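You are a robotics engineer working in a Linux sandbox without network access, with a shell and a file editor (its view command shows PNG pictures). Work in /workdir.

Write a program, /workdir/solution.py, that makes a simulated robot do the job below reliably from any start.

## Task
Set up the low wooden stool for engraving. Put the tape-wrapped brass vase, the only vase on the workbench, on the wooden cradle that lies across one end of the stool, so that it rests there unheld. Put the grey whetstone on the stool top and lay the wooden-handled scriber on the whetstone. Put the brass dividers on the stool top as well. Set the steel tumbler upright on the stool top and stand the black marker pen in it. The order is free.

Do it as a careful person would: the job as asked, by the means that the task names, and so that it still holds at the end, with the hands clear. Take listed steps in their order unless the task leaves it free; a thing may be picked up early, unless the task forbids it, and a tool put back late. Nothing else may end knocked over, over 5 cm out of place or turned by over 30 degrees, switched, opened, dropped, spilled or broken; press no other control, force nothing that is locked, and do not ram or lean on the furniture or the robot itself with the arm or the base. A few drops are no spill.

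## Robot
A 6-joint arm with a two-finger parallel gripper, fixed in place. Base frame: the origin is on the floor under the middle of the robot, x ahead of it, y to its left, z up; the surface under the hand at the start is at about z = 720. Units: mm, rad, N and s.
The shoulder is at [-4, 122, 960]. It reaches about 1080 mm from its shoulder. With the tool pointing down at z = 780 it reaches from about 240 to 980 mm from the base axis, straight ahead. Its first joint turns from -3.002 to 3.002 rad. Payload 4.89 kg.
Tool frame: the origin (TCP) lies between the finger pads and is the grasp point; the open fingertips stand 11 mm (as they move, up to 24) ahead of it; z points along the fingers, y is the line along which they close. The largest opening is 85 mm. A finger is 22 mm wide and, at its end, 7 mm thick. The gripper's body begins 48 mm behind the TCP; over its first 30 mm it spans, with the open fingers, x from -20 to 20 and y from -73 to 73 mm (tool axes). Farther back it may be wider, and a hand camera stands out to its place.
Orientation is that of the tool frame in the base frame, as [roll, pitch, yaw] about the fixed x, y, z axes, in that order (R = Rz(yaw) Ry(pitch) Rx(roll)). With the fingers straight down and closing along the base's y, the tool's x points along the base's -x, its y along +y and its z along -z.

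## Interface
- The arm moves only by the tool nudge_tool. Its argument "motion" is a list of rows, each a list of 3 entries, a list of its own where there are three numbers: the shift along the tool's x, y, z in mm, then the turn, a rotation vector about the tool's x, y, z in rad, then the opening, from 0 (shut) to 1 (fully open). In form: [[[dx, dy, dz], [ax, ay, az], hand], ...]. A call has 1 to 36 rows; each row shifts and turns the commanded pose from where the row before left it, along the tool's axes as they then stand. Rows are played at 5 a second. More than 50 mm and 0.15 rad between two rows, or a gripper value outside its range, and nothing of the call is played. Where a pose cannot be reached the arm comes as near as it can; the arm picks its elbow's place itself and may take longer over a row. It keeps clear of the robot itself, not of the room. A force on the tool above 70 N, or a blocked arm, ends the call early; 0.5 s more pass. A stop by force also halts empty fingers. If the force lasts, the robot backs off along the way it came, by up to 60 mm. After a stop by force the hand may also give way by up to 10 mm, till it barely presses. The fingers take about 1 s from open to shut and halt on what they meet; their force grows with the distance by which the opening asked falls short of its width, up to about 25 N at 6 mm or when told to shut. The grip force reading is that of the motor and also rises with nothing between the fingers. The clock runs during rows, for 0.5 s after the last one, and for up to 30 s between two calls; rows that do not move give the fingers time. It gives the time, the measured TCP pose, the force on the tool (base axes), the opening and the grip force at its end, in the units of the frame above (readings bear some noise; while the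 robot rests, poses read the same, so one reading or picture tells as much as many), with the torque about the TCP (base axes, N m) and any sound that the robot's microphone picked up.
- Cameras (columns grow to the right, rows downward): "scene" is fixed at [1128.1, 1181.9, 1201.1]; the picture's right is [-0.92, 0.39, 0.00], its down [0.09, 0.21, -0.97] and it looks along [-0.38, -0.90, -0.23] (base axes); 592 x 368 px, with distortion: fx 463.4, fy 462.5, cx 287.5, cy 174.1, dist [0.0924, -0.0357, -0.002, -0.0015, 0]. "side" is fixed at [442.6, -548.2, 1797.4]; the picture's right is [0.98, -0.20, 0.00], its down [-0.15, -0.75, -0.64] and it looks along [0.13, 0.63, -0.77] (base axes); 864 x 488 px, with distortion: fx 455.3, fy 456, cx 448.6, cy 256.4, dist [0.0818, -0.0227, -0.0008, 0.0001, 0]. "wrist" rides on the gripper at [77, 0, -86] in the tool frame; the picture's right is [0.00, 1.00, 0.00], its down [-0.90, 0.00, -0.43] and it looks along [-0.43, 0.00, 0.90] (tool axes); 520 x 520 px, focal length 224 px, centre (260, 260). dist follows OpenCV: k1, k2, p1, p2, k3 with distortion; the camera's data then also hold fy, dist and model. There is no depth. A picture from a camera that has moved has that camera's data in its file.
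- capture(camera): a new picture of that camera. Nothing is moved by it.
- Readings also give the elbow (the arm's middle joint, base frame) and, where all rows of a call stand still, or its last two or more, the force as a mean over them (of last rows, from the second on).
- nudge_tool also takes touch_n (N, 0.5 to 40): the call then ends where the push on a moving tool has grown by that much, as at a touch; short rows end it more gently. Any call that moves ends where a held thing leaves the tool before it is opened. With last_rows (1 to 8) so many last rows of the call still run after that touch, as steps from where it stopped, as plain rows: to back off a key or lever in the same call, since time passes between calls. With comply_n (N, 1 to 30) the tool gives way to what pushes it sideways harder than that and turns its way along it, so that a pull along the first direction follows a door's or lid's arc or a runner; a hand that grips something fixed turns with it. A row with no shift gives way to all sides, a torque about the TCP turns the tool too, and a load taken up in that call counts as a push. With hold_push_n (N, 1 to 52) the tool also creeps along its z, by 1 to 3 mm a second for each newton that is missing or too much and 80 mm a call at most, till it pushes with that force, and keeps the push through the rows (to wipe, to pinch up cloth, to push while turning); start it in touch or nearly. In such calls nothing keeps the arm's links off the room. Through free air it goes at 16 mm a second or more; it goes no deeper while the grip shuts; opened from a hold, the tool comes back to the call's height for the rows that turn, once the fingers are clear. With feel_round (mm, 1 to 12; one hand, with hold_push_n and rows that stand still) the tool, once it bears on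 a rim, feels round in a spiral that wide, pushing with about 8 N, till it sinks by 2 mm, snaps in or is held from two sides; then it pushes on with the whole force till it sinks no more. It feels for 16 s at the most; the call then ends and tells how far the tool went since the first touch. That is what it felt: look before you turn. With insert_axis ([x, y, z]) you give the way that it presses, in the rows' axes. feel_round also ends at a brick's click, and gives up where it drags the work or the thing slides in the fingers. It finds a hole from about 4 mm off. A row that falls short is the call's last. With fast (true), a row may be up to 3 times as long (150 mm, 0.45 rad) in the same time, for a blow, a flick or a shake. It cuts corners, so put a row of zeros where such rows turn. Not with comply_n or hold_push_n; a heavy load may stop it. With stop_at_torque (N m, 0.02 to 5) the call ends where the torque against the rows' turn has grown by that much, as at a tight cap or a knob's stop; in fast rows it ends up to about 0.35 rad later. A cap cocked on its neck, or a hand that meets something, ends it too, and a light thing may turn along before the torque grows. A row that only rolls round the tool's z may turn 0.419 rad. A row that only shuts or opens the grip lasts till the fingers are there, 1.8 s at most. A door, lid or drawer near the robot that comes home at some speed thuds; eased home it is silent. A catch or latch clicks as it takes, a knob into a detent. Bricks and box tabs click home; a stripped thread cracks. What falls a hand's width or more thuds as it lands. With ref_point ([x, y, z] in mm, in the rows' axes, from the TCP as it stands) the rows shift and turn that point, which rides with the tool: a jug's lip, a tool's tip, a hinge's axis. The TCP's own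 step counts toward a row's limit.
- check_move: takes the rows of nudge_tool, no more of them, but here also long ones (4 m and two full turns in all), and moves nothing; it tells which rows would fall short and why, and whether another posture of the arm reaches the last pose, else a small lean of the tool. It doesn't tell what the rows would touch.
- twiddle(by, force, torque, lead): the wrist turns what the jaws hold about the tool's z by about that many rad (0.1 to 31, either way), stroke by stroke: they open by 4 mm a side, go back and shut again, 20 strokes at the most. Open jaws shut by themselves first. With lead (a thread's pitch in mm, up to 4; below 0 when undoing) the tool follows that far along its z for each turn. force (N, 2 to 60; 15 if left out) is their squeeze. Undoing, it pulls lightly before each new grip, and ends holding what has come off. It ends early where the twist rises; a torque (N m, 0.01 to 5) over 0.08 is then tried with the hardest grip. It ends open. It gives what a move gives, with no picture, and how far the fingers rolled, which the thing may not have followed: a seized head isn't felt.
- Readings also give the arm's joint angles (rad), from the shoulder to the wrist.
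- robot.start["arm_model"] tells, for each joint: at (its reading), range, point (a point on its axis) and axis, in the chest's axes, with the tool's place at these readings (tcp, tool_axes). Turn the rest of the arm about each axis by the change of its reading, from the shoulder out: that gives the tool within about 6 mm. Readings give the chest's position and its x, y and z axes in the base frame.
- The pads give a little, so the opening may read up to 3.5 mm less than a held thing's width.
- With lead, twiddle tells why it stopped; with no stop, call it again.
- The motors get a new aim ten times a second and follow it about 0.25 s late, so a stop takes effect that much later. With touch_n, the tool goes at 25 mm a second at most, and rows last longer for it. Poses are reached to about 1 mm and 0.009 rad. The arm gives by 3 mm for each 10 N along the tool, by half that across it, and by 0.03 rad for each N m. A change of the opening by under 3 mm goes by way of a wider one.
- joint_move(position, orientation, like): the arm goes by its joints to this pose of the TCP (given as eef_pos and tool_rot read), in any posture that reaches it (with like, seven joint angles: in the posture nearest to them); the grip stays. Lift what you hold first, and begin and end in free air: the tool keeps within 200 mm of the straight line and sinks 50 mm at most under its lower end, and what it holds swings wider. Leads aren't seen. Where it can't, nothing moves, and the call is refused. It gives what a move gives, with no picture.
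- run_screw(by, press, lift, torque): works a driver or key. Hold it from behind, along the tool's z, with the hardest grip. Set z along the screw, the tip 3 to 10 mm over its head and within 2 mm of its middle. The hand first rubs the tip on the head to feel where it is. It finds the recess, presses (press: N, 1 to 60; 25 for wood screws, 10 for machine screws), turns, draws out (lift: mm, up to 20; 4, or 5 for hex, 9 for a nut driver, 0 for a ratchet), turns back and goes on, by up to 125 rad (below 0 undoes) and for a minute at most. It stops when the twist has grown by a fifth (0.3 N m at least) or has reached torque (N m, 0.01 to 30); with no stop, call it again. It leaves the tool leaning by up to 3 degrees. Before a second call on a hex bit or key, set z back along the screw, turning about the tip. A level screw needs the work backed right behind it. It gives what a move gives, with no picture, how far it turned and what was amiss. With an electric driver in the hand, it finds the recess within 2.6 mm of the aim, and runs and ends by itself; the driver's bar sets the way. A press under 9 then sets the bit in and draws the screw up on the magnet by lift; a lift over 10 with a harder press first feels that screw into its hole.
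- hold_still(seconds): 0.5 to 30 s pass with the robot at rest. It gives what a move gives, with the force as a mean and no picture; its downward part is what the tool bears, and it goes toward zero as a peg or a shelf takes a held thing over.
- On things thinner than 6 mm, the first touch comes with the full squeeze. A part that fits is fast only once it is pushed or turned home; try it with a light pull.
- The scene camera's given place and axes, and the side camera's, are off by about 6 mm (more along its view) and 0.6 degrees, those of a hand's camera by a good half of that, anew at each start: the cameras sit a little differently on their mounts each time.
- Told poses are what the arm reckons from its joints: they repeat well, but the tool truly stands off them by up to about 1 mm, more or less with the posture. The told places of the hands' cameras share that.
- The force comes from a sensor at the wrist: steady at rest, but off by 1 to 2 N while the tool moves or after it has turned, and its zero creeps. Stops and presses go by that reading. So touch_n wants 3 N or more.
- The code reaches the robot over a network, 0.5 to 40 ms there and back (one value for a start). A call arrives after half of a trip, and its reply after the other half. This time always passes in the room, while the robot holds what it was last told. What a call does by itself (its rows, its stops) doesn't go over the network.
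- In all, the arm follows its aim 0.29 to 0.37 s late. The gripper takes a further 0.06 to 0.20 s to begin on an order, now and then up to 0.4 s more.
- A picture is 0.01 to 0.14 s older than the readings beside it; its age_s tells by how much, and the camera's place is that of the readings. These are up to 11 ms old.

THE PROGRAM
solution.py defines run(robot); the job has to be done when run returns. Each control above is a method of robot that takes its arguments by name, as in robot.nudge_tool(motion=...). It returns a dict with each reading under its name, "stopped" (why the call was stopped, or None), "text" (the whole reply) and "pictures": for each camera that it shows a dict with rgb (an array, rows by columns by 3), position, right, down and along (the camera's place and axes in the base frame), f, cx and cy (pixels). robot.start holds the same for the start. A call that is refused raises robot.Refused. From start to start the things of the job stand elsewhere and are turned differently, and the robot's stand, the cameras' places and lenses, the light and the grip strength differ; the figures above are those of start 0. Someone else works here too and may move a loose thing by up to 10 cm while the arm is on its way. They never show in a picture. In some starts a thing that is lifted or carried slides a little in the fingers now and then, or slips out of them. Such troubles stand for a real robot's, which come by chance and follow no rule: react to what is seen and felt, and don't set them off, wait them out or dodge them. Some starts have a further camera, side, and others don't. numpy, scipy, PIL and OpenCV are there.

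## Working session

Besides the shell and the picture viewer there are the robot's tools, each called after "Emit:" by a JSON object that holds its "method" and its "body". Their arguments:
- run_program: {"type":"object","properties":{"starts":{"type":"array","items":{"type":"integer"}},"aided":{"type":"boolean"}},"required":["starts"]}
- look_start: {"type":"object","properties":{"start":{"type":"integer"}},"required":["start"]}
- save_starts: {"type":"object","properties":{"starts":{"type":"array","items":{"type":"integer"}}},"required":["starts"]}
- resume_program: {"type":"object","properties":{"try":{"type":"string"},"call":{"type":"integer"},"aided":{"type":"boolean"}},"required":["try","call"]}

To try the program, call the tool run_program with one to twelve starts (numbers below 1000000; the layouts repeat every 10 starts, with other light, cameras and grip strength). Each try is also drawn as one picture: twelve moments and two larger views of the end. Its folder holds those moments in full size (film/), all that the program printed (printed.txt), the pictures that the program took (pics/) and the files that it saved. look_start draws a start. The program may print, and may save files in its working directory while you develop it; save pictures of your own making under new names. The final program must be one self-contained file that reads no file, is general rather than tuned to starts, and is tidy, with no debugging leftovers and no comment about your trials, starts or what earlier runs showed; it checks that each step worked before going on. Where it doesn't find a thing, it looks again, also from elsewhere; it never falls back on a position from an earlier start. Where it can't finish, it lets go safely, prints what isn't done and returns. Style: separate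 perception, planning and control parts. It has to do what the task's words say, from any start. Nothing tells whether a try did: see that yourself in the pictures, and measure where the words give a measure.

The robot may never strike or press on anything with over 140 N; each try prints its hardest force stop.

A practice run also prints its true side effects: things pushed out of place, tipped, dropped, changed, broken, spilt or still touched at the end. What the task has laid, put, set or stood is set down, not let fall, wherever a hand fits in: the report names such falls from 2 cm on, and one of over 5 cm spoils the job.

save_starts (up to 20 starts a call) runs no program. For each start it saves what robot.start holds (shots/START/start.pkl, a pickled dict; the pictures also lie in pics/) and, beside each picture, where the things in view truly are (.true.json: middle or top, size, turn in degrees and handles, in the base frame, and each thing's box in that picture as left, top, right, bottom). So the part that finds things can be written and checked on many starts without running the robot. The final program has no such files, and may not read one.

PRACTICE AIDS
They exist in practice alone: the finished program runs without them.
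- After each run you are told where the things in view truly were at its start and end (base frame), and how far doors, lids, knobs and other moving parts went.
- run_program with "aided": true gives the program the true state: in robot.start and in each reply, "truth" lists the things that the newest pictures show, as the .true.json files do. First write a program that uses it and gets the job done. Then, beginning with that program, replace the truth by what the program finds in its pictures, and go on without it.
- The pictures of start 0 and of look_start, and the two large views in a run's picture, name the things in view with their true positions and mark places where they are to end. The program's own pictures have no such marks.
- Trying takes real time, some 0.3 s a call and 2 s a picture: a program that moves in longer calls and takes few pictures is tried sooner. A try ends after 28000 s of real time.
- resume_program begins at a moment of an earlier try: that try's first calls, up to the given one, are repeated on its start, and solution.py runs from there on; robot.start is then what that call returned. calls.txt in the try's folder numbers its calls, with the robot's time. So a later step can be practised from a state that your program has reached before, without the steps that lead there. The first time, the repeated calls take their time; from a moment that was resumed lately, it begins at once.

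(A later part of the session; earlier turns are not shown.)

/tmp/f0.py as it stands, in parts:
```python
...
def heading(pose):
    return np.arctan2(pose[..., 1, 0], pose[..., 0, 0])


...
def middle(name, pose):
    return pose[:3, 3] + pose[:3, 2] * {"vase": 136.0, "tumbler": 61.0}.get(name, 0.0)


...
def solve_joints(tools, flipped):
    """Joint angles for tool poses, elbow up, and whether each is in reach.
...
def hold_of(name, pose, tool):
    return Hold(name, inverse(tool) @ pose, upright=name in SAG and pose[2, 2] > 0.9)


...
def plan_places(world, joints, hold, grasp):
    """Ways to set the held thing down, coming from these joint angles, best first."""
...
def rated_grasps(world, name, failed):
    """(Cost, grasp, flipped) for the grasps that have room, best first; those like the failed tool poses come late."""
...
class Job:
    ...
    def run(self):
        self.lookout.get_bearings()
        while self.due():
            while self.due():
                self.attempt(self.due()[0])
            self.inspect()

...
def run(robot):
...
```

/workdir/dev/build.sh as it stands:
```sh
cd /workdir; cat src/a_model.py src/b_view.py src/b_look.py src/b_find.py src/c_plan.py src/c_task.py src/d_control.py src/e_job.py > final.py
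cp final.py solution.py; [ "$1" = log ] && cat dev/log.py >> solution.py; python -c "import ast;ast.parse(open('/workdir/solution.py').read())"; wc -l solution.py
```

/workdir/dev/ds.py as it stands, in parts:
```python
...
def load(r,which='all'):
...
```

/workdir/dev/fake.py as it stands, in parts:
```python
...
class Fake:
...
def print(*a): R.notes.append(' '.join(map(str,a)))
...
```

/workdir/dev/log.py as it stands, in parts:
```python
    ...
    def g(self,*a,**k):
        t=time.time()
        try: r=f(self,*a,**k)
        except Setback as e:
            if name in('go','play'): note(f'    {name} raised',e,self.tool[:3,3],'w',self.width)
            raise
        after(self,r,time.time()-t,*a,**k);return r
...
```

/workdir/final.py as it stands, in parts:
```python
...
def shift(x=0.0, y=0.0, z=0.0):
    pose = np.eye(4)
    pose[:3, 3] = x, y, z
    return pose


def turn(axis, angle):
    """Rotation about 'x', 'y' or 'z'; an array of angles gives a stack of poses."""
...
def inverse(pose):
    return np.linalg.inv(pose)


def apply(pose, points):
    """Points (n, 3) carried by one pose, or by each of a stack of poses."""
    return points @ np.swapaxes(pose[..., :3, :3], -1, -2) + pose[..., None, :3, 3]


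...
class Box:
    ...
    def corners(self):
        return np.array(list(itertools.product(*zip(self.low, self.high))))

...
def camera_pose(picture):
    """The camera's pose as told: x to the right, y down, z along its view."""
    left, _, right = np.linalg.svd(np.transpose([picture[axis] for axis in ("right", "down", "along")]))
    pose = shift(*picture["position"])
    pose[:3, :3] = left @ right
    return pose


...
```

Emit:
{"method": "run_program", "body": {"starts": [1,7,8,15,38,31], "aided": true}}

```text
start 1: the program ran to its end; ended at 511 s after 208 calls; force stops 0; side effects: none; picture: runs/020_start1/film.png
truly, at the start (base frame, mm): tape-wrapped brass vase middle [417.0, 120.0, 856.0], turned -22.0 degrees; wooden vase cradle middle [949.0, 207.0, 994.0], turned 90.0 degrees; whetstone middle [402.0, 364.0, 732.0], turned -94.0 degrees; stool top top [710.0, 196.0, 975.0], turned 90.0 degrees; engraving scriber middle [803.0, 262.0, 980.0], turned -170.0 degrees; brass dividers middle [276.0, 237.0, 724.0], turned 3.0 degrees; steel tumbler middle [543.0, 864.0, 781.0], turned -93.0 degrees; marker pen middle [369.0, 473.0, 728.0], turned -180.0 degrees
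truly, at the end (base frame, mm): tape-wrapped brass vase middle [931.0, 203.0, 1149.0], turned -90.0 degrees; wooden vase cradle middle [949.0, 207.0, 994.0], turned 90.0 degrees; whetstone middle [641.0, 248.0, 987.0], turned -90.0 degrees; stool top top [710.0, 196.0, 975.0], turned 90.0 degrees; engraving scriber middle [638.0, 247.0, 1005.0], turned 179.0 degrees; brass dividers middle [694.0, 125.0, 979.0], turned 0.0 degrees; steel tumbler middle [764.0, 209.0, 1036.0], turned -140.0 degrees; marker pen middle [774.0, 211.0, 1025.0], turned 69.0 degrees; marker cap middle [786.0, 212.0, 1063.0], turned 69.0 degrees; dividers leg middle [659.0, 120.0, 979.0], turned to 0.0 degrees (shut 0.0, open 70.0); grey cord middle [890.0, 108.0, 993.0]; low work stool middle [780.0, 196.0, 853.0], turned 90.0 degrees; sliding cradle bar middle [978.0, 205.0, 994.0], slid to 0.1 (shut 0.0, open 35.0); foot end cradle nut middle [997.0, 113.0, 994.0], turned to 0.0 degrees (shut 0.0, open 10080.0); neck end cradle nut middle [998.0, 296.0, 994.0], turned to 0.0 degrees (shut 0.0, open 10080.0)
truly, parts that move: foot end cradle nut turns from 0 (shut) to 10080 (open) degrees: 0 at the start, 0 to 0 on the way, 0 at the end; sliding cradle bar slides from 0 (shut) to 35 (open) mm: -0 at the start, -0 to 0.1 on the way, 0.1 at the end; neck end cradle nut turns from 0 (shut) to 10080 (open) degrees: 0 at the start, 0 to 0 on the way, 0 at the end; dividers leg turns from 0 (shut) to 70 (open) degrees: 0 at the start, 0 to 0 on the way, 0 at the end; kitchen scale tare button slides from 0 (shut) to 2 (open) mm: -0 at the start, -0 to -0 on the way, -0 at the end; tiny key turns from -40 (shut) to 40 (open) degrees: -0 at the start, -0 to -0 on the way, -0 at the end; cycle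 key turns from -40 (shut) to 40 (open) degrees: 0 at the start, 0 to 0 on the way, 0 at the end
dividers: it slipped out of the fingers
tumbler: it slipped out of the fingers
pen: it slipped out of the fingers
The stool is set up.

start 7: the program ran to its end; ended at 470 s after 194 calls; force stops 0; side effects: none; picture: runs/020_start7/film.png
truly, at the start (base frame, mm): tape-wrapped brass vase middle [315.0, 84.0, 856.0], turned 90.0 degrees; wooden vase cradle middle [949.0, 207.0, 994.0], turned 90.0 degrees; whetstone middle [337.0, 325.0, 732.0], turned 65.0 degrees; stool top top [710.0, 196.0, 975.0], turned 90.0 degrees; engraving scriber middle [803.0, 262.0, 980.0], turned -170.0 degrees; brass dividers middle [289.0, 210.0, 724.0], turned -171.0 degrees; steel tumbler middle [615.0, 662.0, 781.0], turned -149.0 degrees; marker pen middle [369.0, 473.0, 728.0], turned -180.0 degrees
truly, at the end (base frame, mm): tape-wrapped brass vase middle [924.0, 199.0, 1149.0], turned 1.0 degrees; wooden vase cradle middle [949.0, 207.0, 994.0], turned 90.0 degrees; whetstone middle [639.0, 245.0, 987.0], turned 90.0 degrees; stool top top [710.0, 196.0, 975.0], turned 90.0 degrees; engraving scriber middle [637.0, 245.0, 1005.0], turned -180.0 degrees; brass dividers middle [695.0, 124.0, 979.0], turned 180.0 degrees; steel tumbler middle [757.0, 207.0, 1036.0], turned -173.0 degrees; marker pen middle [770.0, 205.0, 1025.0], turned -24.0 degrees; marker cap middle [780.0, 200.0, 1063.0], turned -24.0 degrees; dividers leg middle [729.0, 128.0, 979.0], turned to 0.0 degrees (shut 0.0, open 70.0); grey cord middle [890.0, 108.0, 993.0]; low work stool middle [781.0, 196.0, 853.0], turned 90.0 degrees; sliding cradle bar middle [978.0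, 205.0, 994.0], slid to 0.0 (shut 0.0, open 35.0)
truly, parts that move: dividers leg turns from 0 (shut) to 70 (open) degrees: 0 at the start, 0 to 0 on the way, 0 at the end; sliding cradle bar slides from 0 (shut) to 35 (open) mm: -0 at the start, -0 to -0 on the way, 0 at the end
tumbler: its support was not felt where it should be
The stool is set up.

start 8: the program ran to its end; ended at 388 s after 155 calls; force stops 0; side effects: none; picture: runs/020_start8/film.png
truly, at the start (base frame, mm): tape-wrapped brass vase middle [452.0, 11.0, 856.0], turned 45.0 degrees; wooden vase cradle middle [999.0, 258.0, 994.0], turned 90.0 degrees; whetstone middle [380.0, 261.0, 732.0], turned -166.0 degrees; stool top top [760.0, 246.0, 975.0], turned 90.0 degrees; engraving scriber middle [853.0, 312.0, 980.0], turned -170.0 degrees; brass dividers middle [269.0, 222.0, 724.0], turned 115.0 degrees; steel tumbler middle [455.0, 687.0, 781.0], turned 38.0 degrees; marker pen middle [419.0, 523.0, 728.0], turned -180.0 degrees
truly, at the end (base frame, mm): tape-wrapped brass vase middle [982.0, 253.0, 1149.0], turned -54.0 degrees; wooden vase cradle middle [999.0, 258.0, 994.0], turned 90.0 degrees; whetstone middle [693.0, 294.0, 987.0], turned -90.0 degrees; stool top top [760.0, 246.0, 975.0], turned 90.0 degrees; engraving scriber middle [691.0, 294.0, 1005.0], turned 180.0 degrees; brass dividers middle [747.0, 172.0, 979.0], turned 180.0 degrees; steel tumbler middle [816.0, 258.0, 1036.0], turned -1.0 degrees; marker pen middle [827.0, 256.0, 1025.0], turned -26.0 degrees; marker cap middle [839.0, 255.0, 1063.0], turned -26.0 degrees; dividers leg middle [782.0, 176.0, 979.0], turned to 0.0 degrees (shut 0.0, open 70.0); low work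 stool middle [830.0, 246.0, 853.0], turned 90.0 degrees; grey cord middle [940.0, 159.0, 993.0]; sliding cradle bar middle [1027.0, 256.0, 994.0], slid to 0.0 (shut 0.0, open 35.0)
truly, parts that move: dividers leg turns from 0 (shut) to 70 (open) degrees: 0 at the start, 0 to 0 on the way, 0 at the end; sliding cradle bar slides from 0 (shut) to 35 (open) mm: -0 at the start, -0 to -0 on the way, 0 at the end
The stool is set up.

start 15: the program ran to its end; ended at 454 s after 178 calls; force stops 0; side effects: none; picture: runs/020_start15/film.png
truly, at the start (base frame, mm): tape-wrapped brass vase middle [270.0, 268.0, 856.0], turned 148.0 degrees; wooden vase cradle middle [949.0, 207.0, 994.0], turned 90.0 degrees; whetstone middle [384.0, 594.0, 732.0], turned -95.0 degrees; stool top top [710.0, 196.0, 975.0], turned 90.0 degrees; engraving scriber middle [803.0, 262.0, 980.0], turned -170.0 degrees; brass dividers middle [394.0, 281.0, 724.0], turned 87.0 degrees; steel tumbler middle [596.0, 648.0, 781.0], turned 0.0 degrees; marker pen middle [369.0, 473.0, 728.0], turned 180.0 degrees
truly, at the end (base frame, mm): tape-wrapped brass vase middle [929.0, 205.0, 1149.0], turned 58.0 degrees; wooden vase cradle middle [949.0, 207.0, 994.0], turned 90.0 degrees; whetstone middle [643.0, 247.0, 987.0], turned -91.0 degrees; stool top top [710.0, 196.0, 975.0], turned 90.0 degrees; engraving scriber middle [641.0, 247.0, 1005.0], turned 180.0 degrees; brass dividers middle [695.0, 123.0, 979.0], turned 0.0 degrees; steel tumbler middle [764.0, 208.0, 1036.0], turned -18.0 degrees; marker pen middle [778.0, 207.0, 1025.0], turned -26.0 degrees; marker cap middle [788.0, 205.0, 1063.0], turned -26.0 degrees; dividers leg middle [660.0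, 119.0, 979.0], turned to 0.0 degrees (shut 0.0, open 70.0); grey cord middle [890.0, 108.0, 993.0]; low work stool middle [780.0, 196.0, 853.0], turned 90.0 degrees; sliding cradle bar middle [978.0, 205.0, 994.0], slid to 0.0 (shut 0.0, open 35.0); foot end cradle nut middle [997.0, 113.0, 994.0], turned to -0.0 degrees (shut 0.0, open 10080.0); neck end cradle nut middle [998.0, 296.0, 994.0], turned to 0.0 degrees (shut 0.0, open 10080.0)
truly, parts that move: dividers leg turns from 0 (shut) to 70 (open) degrees: 0 at the start, 0 to 0 on the way, 0 at the end; foot end cradle nut turns from 0 (shut) to 10080 (open) degrees: 0 at the start, 0 to 0 on the way, -0 at the end; sliding cradle bar slides from 0 (shut) to 35 (open) mm: -0 at the start, -0 to -0 on the way, 0 at the end; neck end cradle nut turns from 0 (shut) to 10080 (open) degrees: 0 at the start, 0 to 0 on the way, 0 at the end; tiny key turns from -40 (shut) to 40 (open) degrees: -0 at the start, -0 to -0 on the way, -0 at the end
dividers: it slipped out of the fingers
tumbler: it slipped out of the fingers
The stool is set up.

start 38: the program ran to its end; ended at 421 s after 171 calls; force stops 0; side effects: none; picture: runs/020_start38/film.png
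truly, at the start (base frame, mm): tape-wrapped brass vase middle [452.0, 11.0, 856.0], turned 45.0 degrees; wooden vase cradle middle [999.0, 258.0, 994.0], turned 90.0 degrees; whetstone middle [380.0, 261.0, 732.0], turned -166.0 degrees; stool top top [760.0, 246.0, 975.0], turned 90.0 degrees; engraving scriber middle [853.0, 312.0, 980.0], turned -170.0 degrees; brass dividers middle [269.0, 222.0, 724.0], turned 115.0 degrees; steel tumbler middle [455.0, 687.0, 781.0], turned 38.0 degrees; marker pen middle [419.0, 523.0, 728.0], turned -180.0 degrees
truly, at the end (base frame, mm): tape-wrapped brass vase middle [977.0, 252.0, 1149.0], turned -55.0 degrees; wooden vase cradle middle [999.0, 258.0, 994.0], turned 90.0 degrees; whetstone middle [691.0, 294.0, 987.0], turned -90.0 degrees; stool top top [760.0, 246.0, 975.0], turned 90.0 degrees; engraving scriber middle [687.0, 295.0, 1005.0], turned -180.0 degrees; brass dividers middle [749.0, 172.0, 979.0], turned -180.0 degrees; steel tumbler middle [813.0, 258.0, 1036.0], turned 1.0 degrees; marker pen middle [822.0, 258.0, 1025.0], turned -34.0 degrees; marker cap middle [836.0, 258.0, 1062.0], turned -34.0 degrees; dividers leg middle [784.0, 176.0, 979.0], turned to 0.0 degrees (shut 0.0, open 70.0); low work stool middle [830.0, 246.0, 853.0], turned 90.0 degrees; grey cord middle [940.0, 159.0, 993.0]; sliding cradle bar middle [1027.0, 256.0, 994.0], slid to 0.0 (shut 0.0, open 35.0); neck end cradle nut middle [1047.0, 346.0, 994.0], turned to 0.0 degrees (shut 0.0, open 10080.0); foot end cradle nut middle [1047.0, 163.0, 994.0], turned to -0.0 degrees (shut 0.0, open 10080.0)
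truly, parts that move: dividers leg turns from 0 (shut) to 70 (open) degrees: 0 at the start, 0 to 0 on the way, 0 at the end; sliding cradle bar slides from 0 (shut) to 35 (open) mm: -0 at the start, -0 to -0 on the way, 0 at the end; foot end cradle nut turns from 0 (shut) to 10080 (open) degrees: 0 at the start, 0 to 0 on the way, -0 at the end; neck end cradle nut turns from 0 (shut) to 10080 (open) degrees: 0 at the start, 0 to 0 on the way, 0 at the end
whetstone: it slipped out of the fingers
The stool is set up.

start 31: the program ran to its end; ended at 383 s after 154 calls; force stops 0; side effects: none; picture: runs/020_start31/film.png
truly, at the start (base frame, mm): tape-wrapped brass vase middle [417.0, 120.0, 856.0], turned -22.0 degrees; wooden vase cradle middle [949.0, 207.0, 994.0], turned 90.0 degrees; whetstone middle [402.0, 364.0, 732.0], turned -94.0 degrees; stool top top [710.0, 196.0, 975.0], turned 90.0 degrees; engraving scriber middle [803.0, 262.0, 980.0], turned -170.0 degrees; brass dividers middle [276.0, 237.0, 724.0], turned 3.0 degrees; steel tumbler middle [543.0, 864.0, 781.0], turned -93.0 degrees; marker pen middle [369.0, 473.0, 728.0], turned -180.0 degrees
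truly, at the end (base frame, mm): tape-wrapped brass vase middle [935.0, 205.0, 1149.0], turned -90.0 degrees; wooden vase cradle middle [949.0, 207.0, 994.0], turned 90.0 degrees; whetstone middle [641.0, 249.0, 987.0], turned -90.0 degrees; stool top top [710.0, 196.0, 975.0], turned 90.0 degrees; engraving scriber middle [639.0, 249.0, 1005.0], turned 180.0 degrees; brass dividers middle [695.0, 127.0, 979.0], turned 0.0 degrees; steel tumbler middle [764.0, 212.0, 1036.0], turned -129.0 degrees; marker pen middle [777.0, 218.0, 1026.0], turned -21.0 degrees; marker cap middle [787.0, 220.0, 1064.0], turned -21.0 degrees; dividers leg middle [661.0, 122.0, 979.0], turned to 0.0 degrees (shut 0.0, open 70.0); grey cord middle [890.0, 108.0, 993.0]; low work stool middle [780.0, 196.0, 853.0], turned 90.0 degrees; sliding cradle bar middle [977.0, 205.0, 994.0], slid to 0.2 (shut 0.0, open 35.0)
truly, parts that move: sliding cradle bar slides from 0 (shut) to 35 (open) mm: -0 at the start, -0 to 0.2 on the way, 0.2 at the end; dividers leg turns from 0 (shut) to 70 (open) degrees: 0 at the start, 0 to 0 on the way, 0 at the end; kitchen scale tare button slides from 0 (shut) to 2 (open) mm: -0 at the start, -0 to -0 on the way, -0 at the end
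The stool is set up.
```

```bash
cd /workdir && for s in 1 7 15; do echo "#### $s"; sed -n '/== tumbler try 1/,/== pen/p' runs/020_start$s/out.txt | cut -c1-135; done
```

```text
#### 1
== tumbler try 1 t298 real 782
    find tumbler pic42 n2 r168 score 0.61 [543.7 865.1 781. ] up 1.0 err [0.7 1.1 0. ] tilt 0 2s
    go 0 [503.7 790.5 788.3] z [ 0.5  0.8 -0.3] flip t321 16s
      !! truth moved tumbler [543. 864. 781.] [578. 802. 781.] tilt 0
    track tumbler pic43 n1 near 0.08 far 0.56 [577.8 802.8 781. ] up 1.0 err [-0.2  0.8  0. ] tilt 0
    track tumbler pic44 n1 near 0.54 far 0.54 [577.5 803.3 781. ] up 1.0 err [-0.5  1.3  0. ] tilt 0
    grasp cost 0 open 85.0 z [ 0.6  0.7 -0.3] q [ 0.8  1.   1.3  0.4 -1.5 -0. ] 28s
    feel False off [ 0.3 -0.2  0.4] F [0.1, -0.5, 0.4] w 85.1
    grip 0 -> 68.4 at [579.1 803.9 761.9]
    play raised it slipped out of the fingers [690.5 674.3 896.5] w 0.0
    go raised it slipped out of the fingers [690.5 674.3 896.5] w 0.0
>>> tumbler: it slipped out of the fingers
    feel False off [-1.9  1.4 -0.6] F [-0.1, 0.1, -0.6] w 39.9
== tumbler try 2 t339 real 845
    go 0 [ 633.5  627.3 1027.3] z [ 0.2  0.2 -0.9]  t349 10s
      !! truth moved tumbler [578. 802. 781.] [659. 733. 781.] tilt 0
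    find tumbler pic46 n2 r325 score 0.62 [659.9 733.9 781. ] up 1.0 err [0.9 0.9 0. ] tilt 0 3s
    find tumbler pic48 n2 r168 score 0.64 [659.9 733.9 781. ] up 1.0 err [0.9 0.9 0. ] tilt 0 3s
    go 0 [607.5 669.7 786.6] z [ 0.6  0.7 -0.3] flip t380 14s
    track tumbler pic49 n1 near 0.55 far 0.55 [659.3 735.2 781. ] up 1.0 err [0.3 2.2 0. ] tilt 0
    grasp cost 0 open 85.0 z [ 0.6  0.7 -0.3] q [ 0.7  1.   1.3  0.5 -1.4 -0.1] 19s
    feel False off [-0.5 -0.2  0.2] F [-0.5, -0.3, -0.6] w 85.1
    grip 0 -> 68.0 at [660.8 735.1 761.8]
    go 0 [ 767.1  211.1 1072.1] z [ 1.   0.2 -0.3] flip t396 13s
    in hand off [0.6 0.7 0.3] tilt 0 w 68.0
    track whetstone pic50 n1 near 0.00 far 0.00 None
    track scriber pic50 n1 near 0.00 far 0.00 None
    track dividers pic50 n1 near 0.00 far 0.06 None
    feel False off [ 0.   0.5 -0.2] F [0.2, -0.3, -0.8] w 68.0
    feel True off [ 0.1 -0.1 11.8] F [0.7, 0.1, -0.1] w 68.0
    grip 85.0 -> 84.7 at [ 766.2  210.7 1016.6]
    go 0 [ 786.4  212.4 1187.9] z [ 0.1 -0.  -1. ]  t416 12s
    find tumbler pic52 n2 r168 score 0.39 [ 764.6  211.1 1036. ] up 1.0 err [0.6 1.1 0. ] tilt 0 3s
== pen try 1 t421 real 971
#### 7
== tumbler try 1 t271 real 676
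    find tumbler pic37 n2 r168 score 0.58 [615.6 662.2 781. ] up 1.0 err [0.6 0.2 0. ] tilt 0 1s
    go 0 [544.4 619.  788.4] z [ 0.8  0.5 -0.3] flip t292 10s
    track tumbler pic38 n1 near 0.59 far 0.59 [617.6 662.9 781. ] up 1.0 err [2.6 0.9 0. ] tilt 0
    grasp cost 0 open 85.0 z [ 0.8  0.5 -0.3] q [ 0.8  0.9  1.5  0.6 -1.9  0.1] 12s
    feel False off [ 0.8  0.  -0.5] F [0.0, -0.2, -0.4] w 85.0
    grip 0 -> 66.8 at [617.9 663.1 760.9]
    go 0 [ 762.8  207.6 1073.1] z [ 1.   0.2 -0.3] flip t308 13s
    in hand off [-9.7 -2.5 42.2] tilt 7 w 73.8
    track whetstone pic39 n1 near 0.00 far 0.02 None
    track scriber pic39 n1 near 0.00 far 0.00 None
    track dividers pic39 n1 near 0.00 far 0.05 None
    feel True off [-0.8 -0.4 17. ] F [-0.2, 0.0, 1.0] w 73.5
    go 0 [ 763.2  208.1 1073.2] z [ 1.   0.2 -0.3] flip t314 2s
    in hand off [-9.2 -1.9 41.3] tilt 7 w 73.5
    track whetstone pic40 n1 near 0.00 far 0.05 None
    track scriber pic40 n1 near 0.00 far 0.00 None
    track dividers pic40 n1 near 0.00 far 0.09 None
    feel True off [-0.6 -0.1 16.6] F [-0.3, 1.0, 1.0] w 73.5
    go 0 [ 764.3  208.1 1073.8] z [ 1.   0.2 -0.3] flip t320 2s
    in hand off [-9.2 -2.  40.9] tilt 7 w 73.5
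    track whetstone pic41 n1 near 0.00 far 0.06 None
    track scriber pic41 n1 near 0.00 far 0.00 None
    track dividers pic41 n1 near 0.00 far 0.04 None
    feel True off [-0.1 -0.3 16. ] F [-0.9, 0.0, 0.6] w 73.5
    go 0 [ 764.6  207.9 1073.4] z [ 1.   0.2 -0.3] flip t326 3s
    in hand off [-9.9 -2.2 40.5] tilt 6 w 73.5
    track whetstone pic42 n1 near 0.00 far 0.00 None
    track scriber pic42 n1 near 0.00 far 0.00 None
    track dividers pic42 n1 near 0.00 far 0.07 None
    feel True off [-0.2 -0.1 15.9] F [-0.5, -0.1, 0.9] w 73.5
    go 0 [619.4 663.3 806.3] z [ 0.8  0.5 -0.3] flip t338 13s
    feel True off [ 1.2  0.3 18.2] F [0.1, 0.7, -0.5] w 73.5
    grip 85.0 -> 85.0 at [619.3 663.5 804.2]
>>> tumbler: its support was not felt where it should be
    feel False off [ 0.   0.  -0.1] F [0.2, -0.1, -0.1] w 85.0
== tumbler try 2 t344 real 793
    go 0 [599.9 654.1 931. ] z [ 0.2  0.2 -0.9]  t354 11s
      !! truth moved tumbler [ 772.  210. 1053.] [620. 665. 781.] tilt 0
    find tumbler pic44 n2 r168 score 0.57 [619.6 664.4 783.5] up 1.0 err [-0.4 -0.6  2.5] tilt 0 2s
    go 0 [548.1 621.1 790.2] z [ 0.8  0.5 -0.3] flip t371 13s
    track tumbler pic45 n1 near 0.62 far 0.62 [621.5 665.9 781. ] up 1.0 err [1.5 0.9 0. ] tilt 0
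    grasp cost 0 open 85.0 z [ 0.8  0.5 -0.3] q [ 0.8  0.9  1.5  0.6 -1.9  0.1] 17s
    feel False off [ 0.4 -0.2 -0.8] F [0.0, -0.2, 0.2] w 85.0
    grip 0 -> 66.8 at [621.5 665.1 763.3]
    go 0 [ 764.9  208.7 1073.3] z [ 1.   0.2 -0.3] flip t388 16s
    in hand off [-0.1 -0.3 14.5] tilt 4 w 67.9
    track whetstone pic46 n1 near 0.00 far 0.00 None
    track scriber pic46 n1 near 0.00 far 0.00 None
    track dividers pic46 n1 near 0.00 far 0.05 None
    feel False off [-0.4  0.2  0.9] F [-0.2, 0.4, -0.8] w 67.9
    feel True off [-0.1  0.1 26.1] F [0.1, 0.0, 0.3] w 67.9
    grip 85.0 -> 85.0 at [ 763.4  208.3 1032.4]
    go 0 [ 782.1  209.4 1191.7] z [ 0.1 -0.  -1. ]  t407 12s
    find tumbler pic48 n2 r168 score 0.41 [ 756.8  206.  1038.5] up 1.0 err [-0.2 -2.   2.5] tilt 0 3s
== pen try 1 t412 real 901
#### 15
== tumbler try 1 t281 real 761
    find tumbler pic39 n2 r168 score 0.61 [596.5 648.3 781. ] up 1.0 err [0.5 0.3 0. ] tilt 0 1s
    go 0 [525.  603.9 789. ] z [ 0.8  0.5 -0.3] flip t302 17s
      !! truth moved tumbler [596. 648. 781.] [556. 723. 781.] tilt 0
    track tumbler pic40 n1 near 0.00 far 0.51 [557.9 725.9 781. ] up 1.0 err [1.9 2.9 0. ] tilt 0
    track tumbler pic41 n1 near 0.56 far 0.56 [557.9 723.8 781. ] up 1.0 err [1.9 0.8 0. ] tilt 0
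    grasp cost 0 open 85.0 z [ 0.6  0.7 -0.3] q [ 0.8  0.8  1.6  0.6 -1.5 -0. ] 25s
    feel False off [ 0.3 -0.2 -0.7] F [0.5, -0.3, 0.4] w 85.3
    grip 0 -> 67.3 at [559.2 727.3 761. ]
    play raised it slipped out of the fingers [663.  611.7 920.8] w 0.0
    go raised it slipped out of the fingers [663.  611.7 920.8] w 0.0
>>> tumbler: it slipped out of the fingers
    feel False off [-1.6  1.5 -0.2] F [0.2, -0.3, -0.1] w 40.1
== tumbler try 2 t319 real 818
    go 0 [ 605.9  564.  1026.9] z [ 0.2  0.2 -0.9]  t328 11s
      !! truth moved tumbler [556. 723. 781.] [634. 686. 781.] tilt 0
    find tumbler pic43 n2 r325 score 0.48 [635.5 684.7 783.5] up 1.0 err [ 1.5 -1.3  2.5] tilt 0 4s
    find tumbler pic45 n2 r168 score 0.55 [636.5 685.7 781. ] up 1.0 err [ 2.5 -0.3  0. ] tilt 0 2s
    go 0 [564.8 642.  786.6] z [ 0.8  0.5 -0.3] flip t357 16s
    track tumbler pic46 n1 near 0.57 far 0.58 [637.4 686.2 781. ] up 1.0 err [3.4 0.2 0. ] tilt 0
    grasp cost 0 open 85.0 z [ 0.8  0.5 -0.3] q [ 0.8  0.9  1.4  0.5 -1.9  0.1] 20s
    feel False off [0.5 0.  0. ] F [0.1, -1.0, -0.1] w 85.3
    grip 0 -> 67.7 at [638.9 686.3 761.7]
    go 0 [ 766.9  209.3 1073.3] z [ 1.   0.2 -0.3] flip t374 13s
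    in hand off [ 1.4  0.6 -0.4] tilt 0 w 66.6
    track whetstone pic47 n1 near 0.00 far 0.00 None
    track scriber pic47 n1 near 0.00 far 0.00 None
    track dividers pic47 n1 near 0.00 far 0.09 None
    feel False off [ 0.1 -0.3  0.2] F [-0.3, 0.0, -0.7] w 66.6
    feel True off [ 0.2 -0.5 12. ] F [0.4, 0.8, 0.5] w 66.6
    grip 85.0 -> 84.7 at [ 768.7  208.4 1016.7]
    go 0 [ 756.   151.6 1176.8] z [ 0.   0.2 -1. ]  t394 12s
    find tumbler pic49 n2 r168 score 0.45 [ 765.2  208.8 1038.5] up 1.0 err [1.2 0.8 2.5] tilt 0 3s
== pen try 1 t397 real 940
```

```bash
cd /workdir && cat > dev/f1.py <<'EOF'
import sys
seeds=sys.argv[1];sys.argv=['x','/tmp/f0.py','0','0']
src=open('dev/fake.py').read().split("if __name__")[0];exec(src)
import pickle
_pg2=plan_grasp
def plan_grasp(w,a,f,n,failed):
    try: return _pg2(w,a,f,n,failed)
    except NoWay:
        P=w.poses[n];takes=rated_grasps(w,n,failed)
        np_=[len(plan_places(w,solve_joints(P@g.tool,fl)[0],hold_of(n,P,P@g.tool),g)) for _,g,fl in takes[:48]]
        builtins.print(seed,n,middle(n,P),'x',P[:3,0]*100,'z',P[:3,2]*100,'stool',w.poses['stool'][:2,3],round(np.degrees(heading(w.poses['stool']))),'takes',len(takes),'places',sum(np.array(np_)>0),'start',a[:3,3],f)
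        pickle.dump((w.poses,a,f,n),open(f'/tmp/case{seed}{n}.pkl','wb'))
        raise SystemExit
for seed in map(int,seeds.split(',')):
    R=Fake(seed)
    try: run(R)
    except SystemExit: pass
EOF
export OMP_NUM_THREADS=1 OPENBLAS_NUM_THREADS=1; python dev/f1.py 0,3,5,6,8,10 > /tmp/fa.txt 2>&1 & python dev/f1.py 2,17,20,23,18 > /tmp/fb.txt 2>&1; wait; cat /tmp/fa.txt /tmp/fb.txt
```

```text
0 pen [ 451. -130.  728.] x [-71.  71.   0.] z [  0.   0. 100.] stool [ 549. -619.] -45 takes 0 places 0 start [ 454. -111.  879.] False
3 tumbler [ 597. -470.  756.] x [   3.   -7. -100.] z [ 41. -91.   8.] stool [ 443. -655.] -45 takes 0 places 0 start [ 587. -413.  898.] False
5 vase [519. 244. 778.] x [  -2.    2. -100.] z [-73.  69.   2.] stool [690. 478.] 45 takes 1 places 1 start [580. 138. 983.] False
6 pen [700. 359. 728.] x [57. 82.  0.] z [  0.   0. 100.] stool [826. 146.] 0 takes 0 places 0 start [697. 378. 879.] False
8 pen [ 345. -165.  728.] x [-71.  71.   0.] z [  0.   0. 100.] stool [ 443. -655.] -45 takes 0 places 0 start [ 363. -159.  879.] False
10 pen [ 380. -201.  728.] x [-71.  71.   0.] z [  0.   0. 100.] stool [ 478. -690.] -45 takes 0 places 0 start [ 395. -188.  879.] False
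2 pen [ 345. -165.  728.] x [-71.  71.   0.] z [  0.   0. 100.] stool [ 443. -655.] -45 takes 0 places 0 start [ 363. -159.  879.] False
17 pen [ 380. -201.  728.] x [-71.  71.   0.] z [  0.   0. 100.] stool [ 478. -690.] -45 takes 0 places 0 start [ 395. -188.  879.] False
20 pen [285. 255. 728.] x [-92. -38.   0.] z [  0.   0. 100.] stool [774. 158.] 23 takes 0 places 0 start [275. 272. 879.] False
23 scriber [739.  87. 981.] x [42. 91.  0.] z [  0.   0. 100.] stool [826.  46.] 0 takes 0 places 0 start [ 710.   37. 1122.] False
18 whetstone [330.  44. 746.] x [ 54. -84.   0.] z [-84. -54.   0.] stool [774. 158.] 23 takes 0 places 0 start [346. 135. 868.] False
```

```bash
cd /workdir && python - <<'EOF'
import pickle,cv2,numpy as np,sys
exec(open('final.py').read())
LOG,mount,white,poses=pickle.load(open('runs/020_start7/log2.pkl','rb'))
S=poses['stool'];out=[]
for k in (1,12,13,38,16,27):
    d=LOG[k];im=cv2.imdecode(d['rgb'],1)[...,::-1].copy();im=cv2.resize(im,None,fx=1.25,fy=1.25)
    C=camera_pose(d)@mount
    def px(p):
        l=apply(inverse(C)@S,np.array(p,float));return (l[:,:2]*d['f']/l[:,2:]+(d['cx'],d['cy']))*1.25,l[:,2]
    c=Box((-225,225),(-116.5,116.5),(-255,0)).corners()
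    for i in range(8):
        for j in range(i):
            if (c[i]!=c[j]).sum()==1:
                p,z=px(np.linspace(c[i],c[j],11))
                for q,zz in zip(p,z):
                    if zz>30: cv2.circle(im,tuple(int(v) for v in q),1,(0,255,0),-1)
    cv2.putText(im,str(k),(5,25),0,.8,(0,0,255),2);out.append(im[:520])
cv2.imwrite('/tmp/m.png',np.vstack([np.hstack(out[:3]),np.hstack(out[3:])]))
EOF
```

```text
(no output)
```

View /tmp/m.png

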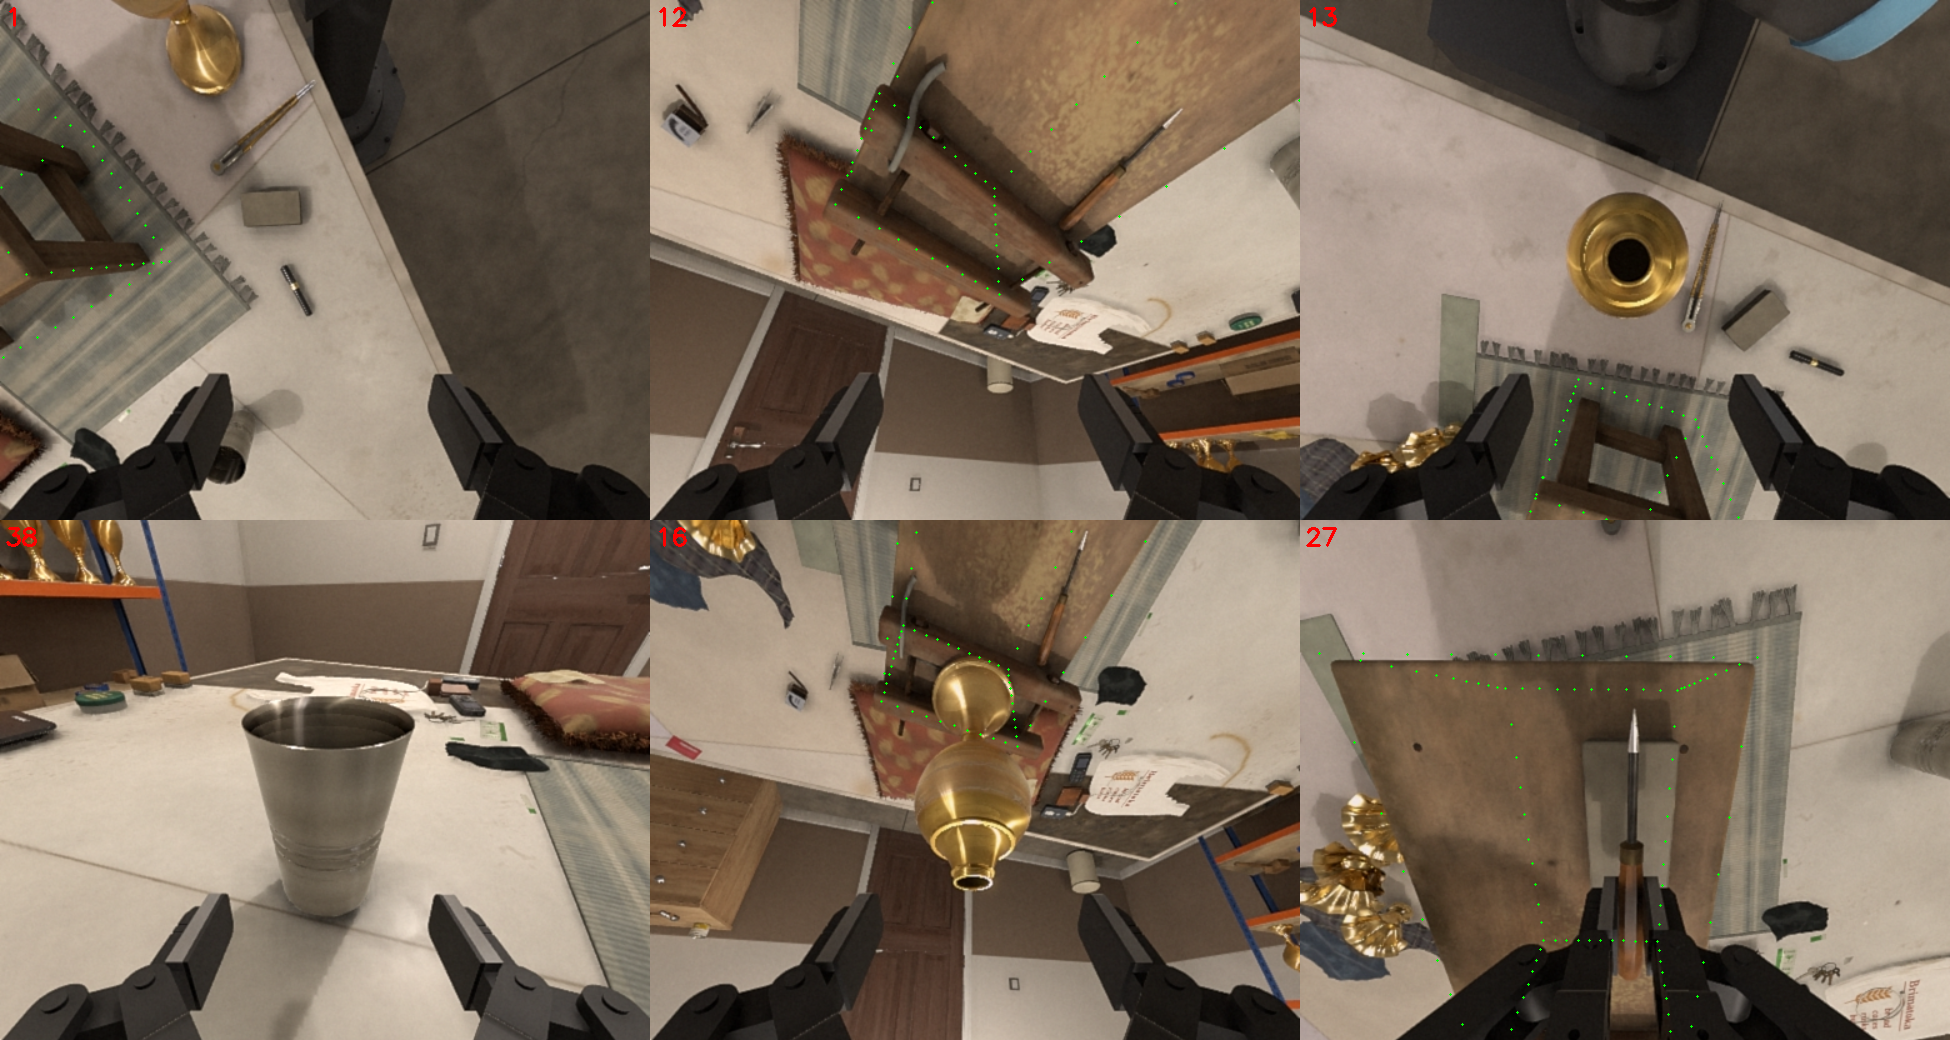

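```bash
cd /workdir && python - <<'EOF'
import pickle,cv2,numpy as np,sys,json
exec(open('final.py').read())
np.set_printoptions(precision=0,suppress=True)
LOG,mount,white,poses=pickle.load(open('runs/020_start7/log2.pkl','rb'))
S=poses['stool']
def back(k,u,v,z):
    d=LOG[k];C=inverse(S)@camera_pose(d)@mount;r=C[:3,:3]@np.array([(u/1.25-d['cx'])/d['f'],(v/1.25-d['cy'])/d['f'],1]);return C[:3,3]+r*(z-C[2,3])/r[2]
for u,v in((1583,400),(1598,404),(1664,427),(1680,431)): print(back(13,u-1300,v,-255))
for u,v in((150,263),(143,245),(88,180),(82,160)): print(back(1,u,v,-255))
im=cv2.imread('start0/pics/000_scene.png');print(im.shape)
st=pickle.load(open('shots/2/start.pkl','rb'));ims=[]
for s in (0,2,6):
    st=pickle.load(open(f'shots/{s}/start.pkl','rb'));p=st['pictures']['scene'];T={}
    import glob
    for g in glob.glob(f'shots/{s}/pics/*.true.json'):
        d=json.load(open(g))
        for t in (d if isinstance(d,list) else d.get('things',d)): T[t['name']]=t
    t=T['stool top'];S=shift(*t['top'])@turn('z',np.radians(t['yaw']-90))@shift(66)
    C=camera_pose(p);K=np.array([[p['f'],0,p['cx']],[0,p.get('fy',p['f']),p['cy']],[0,0,1]])
    pr=lambda P:cv2.projectPoints(apply(inverse(C)@S,P),np.zeros(3),np.zeros(3),K,np.array(p.get('dist',[0]*5),float))[0][:,0]
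    c0=pr(np.array([[0,0,-120.]]))[0].astype(int);x0,y0=max(c0[0]-130,0),max(c0[1]-80,0)
    im=cv2.resize(p['rgb'][y0:y0+160,x0:x0+260,::-1],None,fx=2.5,fy=2.5,interpolation=cv2.INTER_CUBIC)
    for b in (Box((-225,225),(-116.5,116.5),(-25,0)),Box((-195,195),(-95,95),(-255,-85))):
        c=b.corners()
        for i in range(8):
            for j in range(i):
                if (c[i]!=c[j]).sum()==1:
                    for q in pr(np.linspace(c[i],c[j],11)): cv2.circle(im,tuple(int(v) for v in (q-(x0,y0))*2.5),1,(0,255,0),-1)
    ims.append(cv2.resize(im,(650,400)))
cv2.imwrite('/tmp/m.png',np.hstack(ims))
EOF
```

```text
[-190.  -95. -255.]
[-192.  -67. -255.]
[-190.   67. -255.]
[-192.   99. -255.]
[-192.  102. -255.]
[-200.   71. -255.]
[-183.  -58. -255.]
[-194.  -86. -255.]
(368, 592, 3)
```

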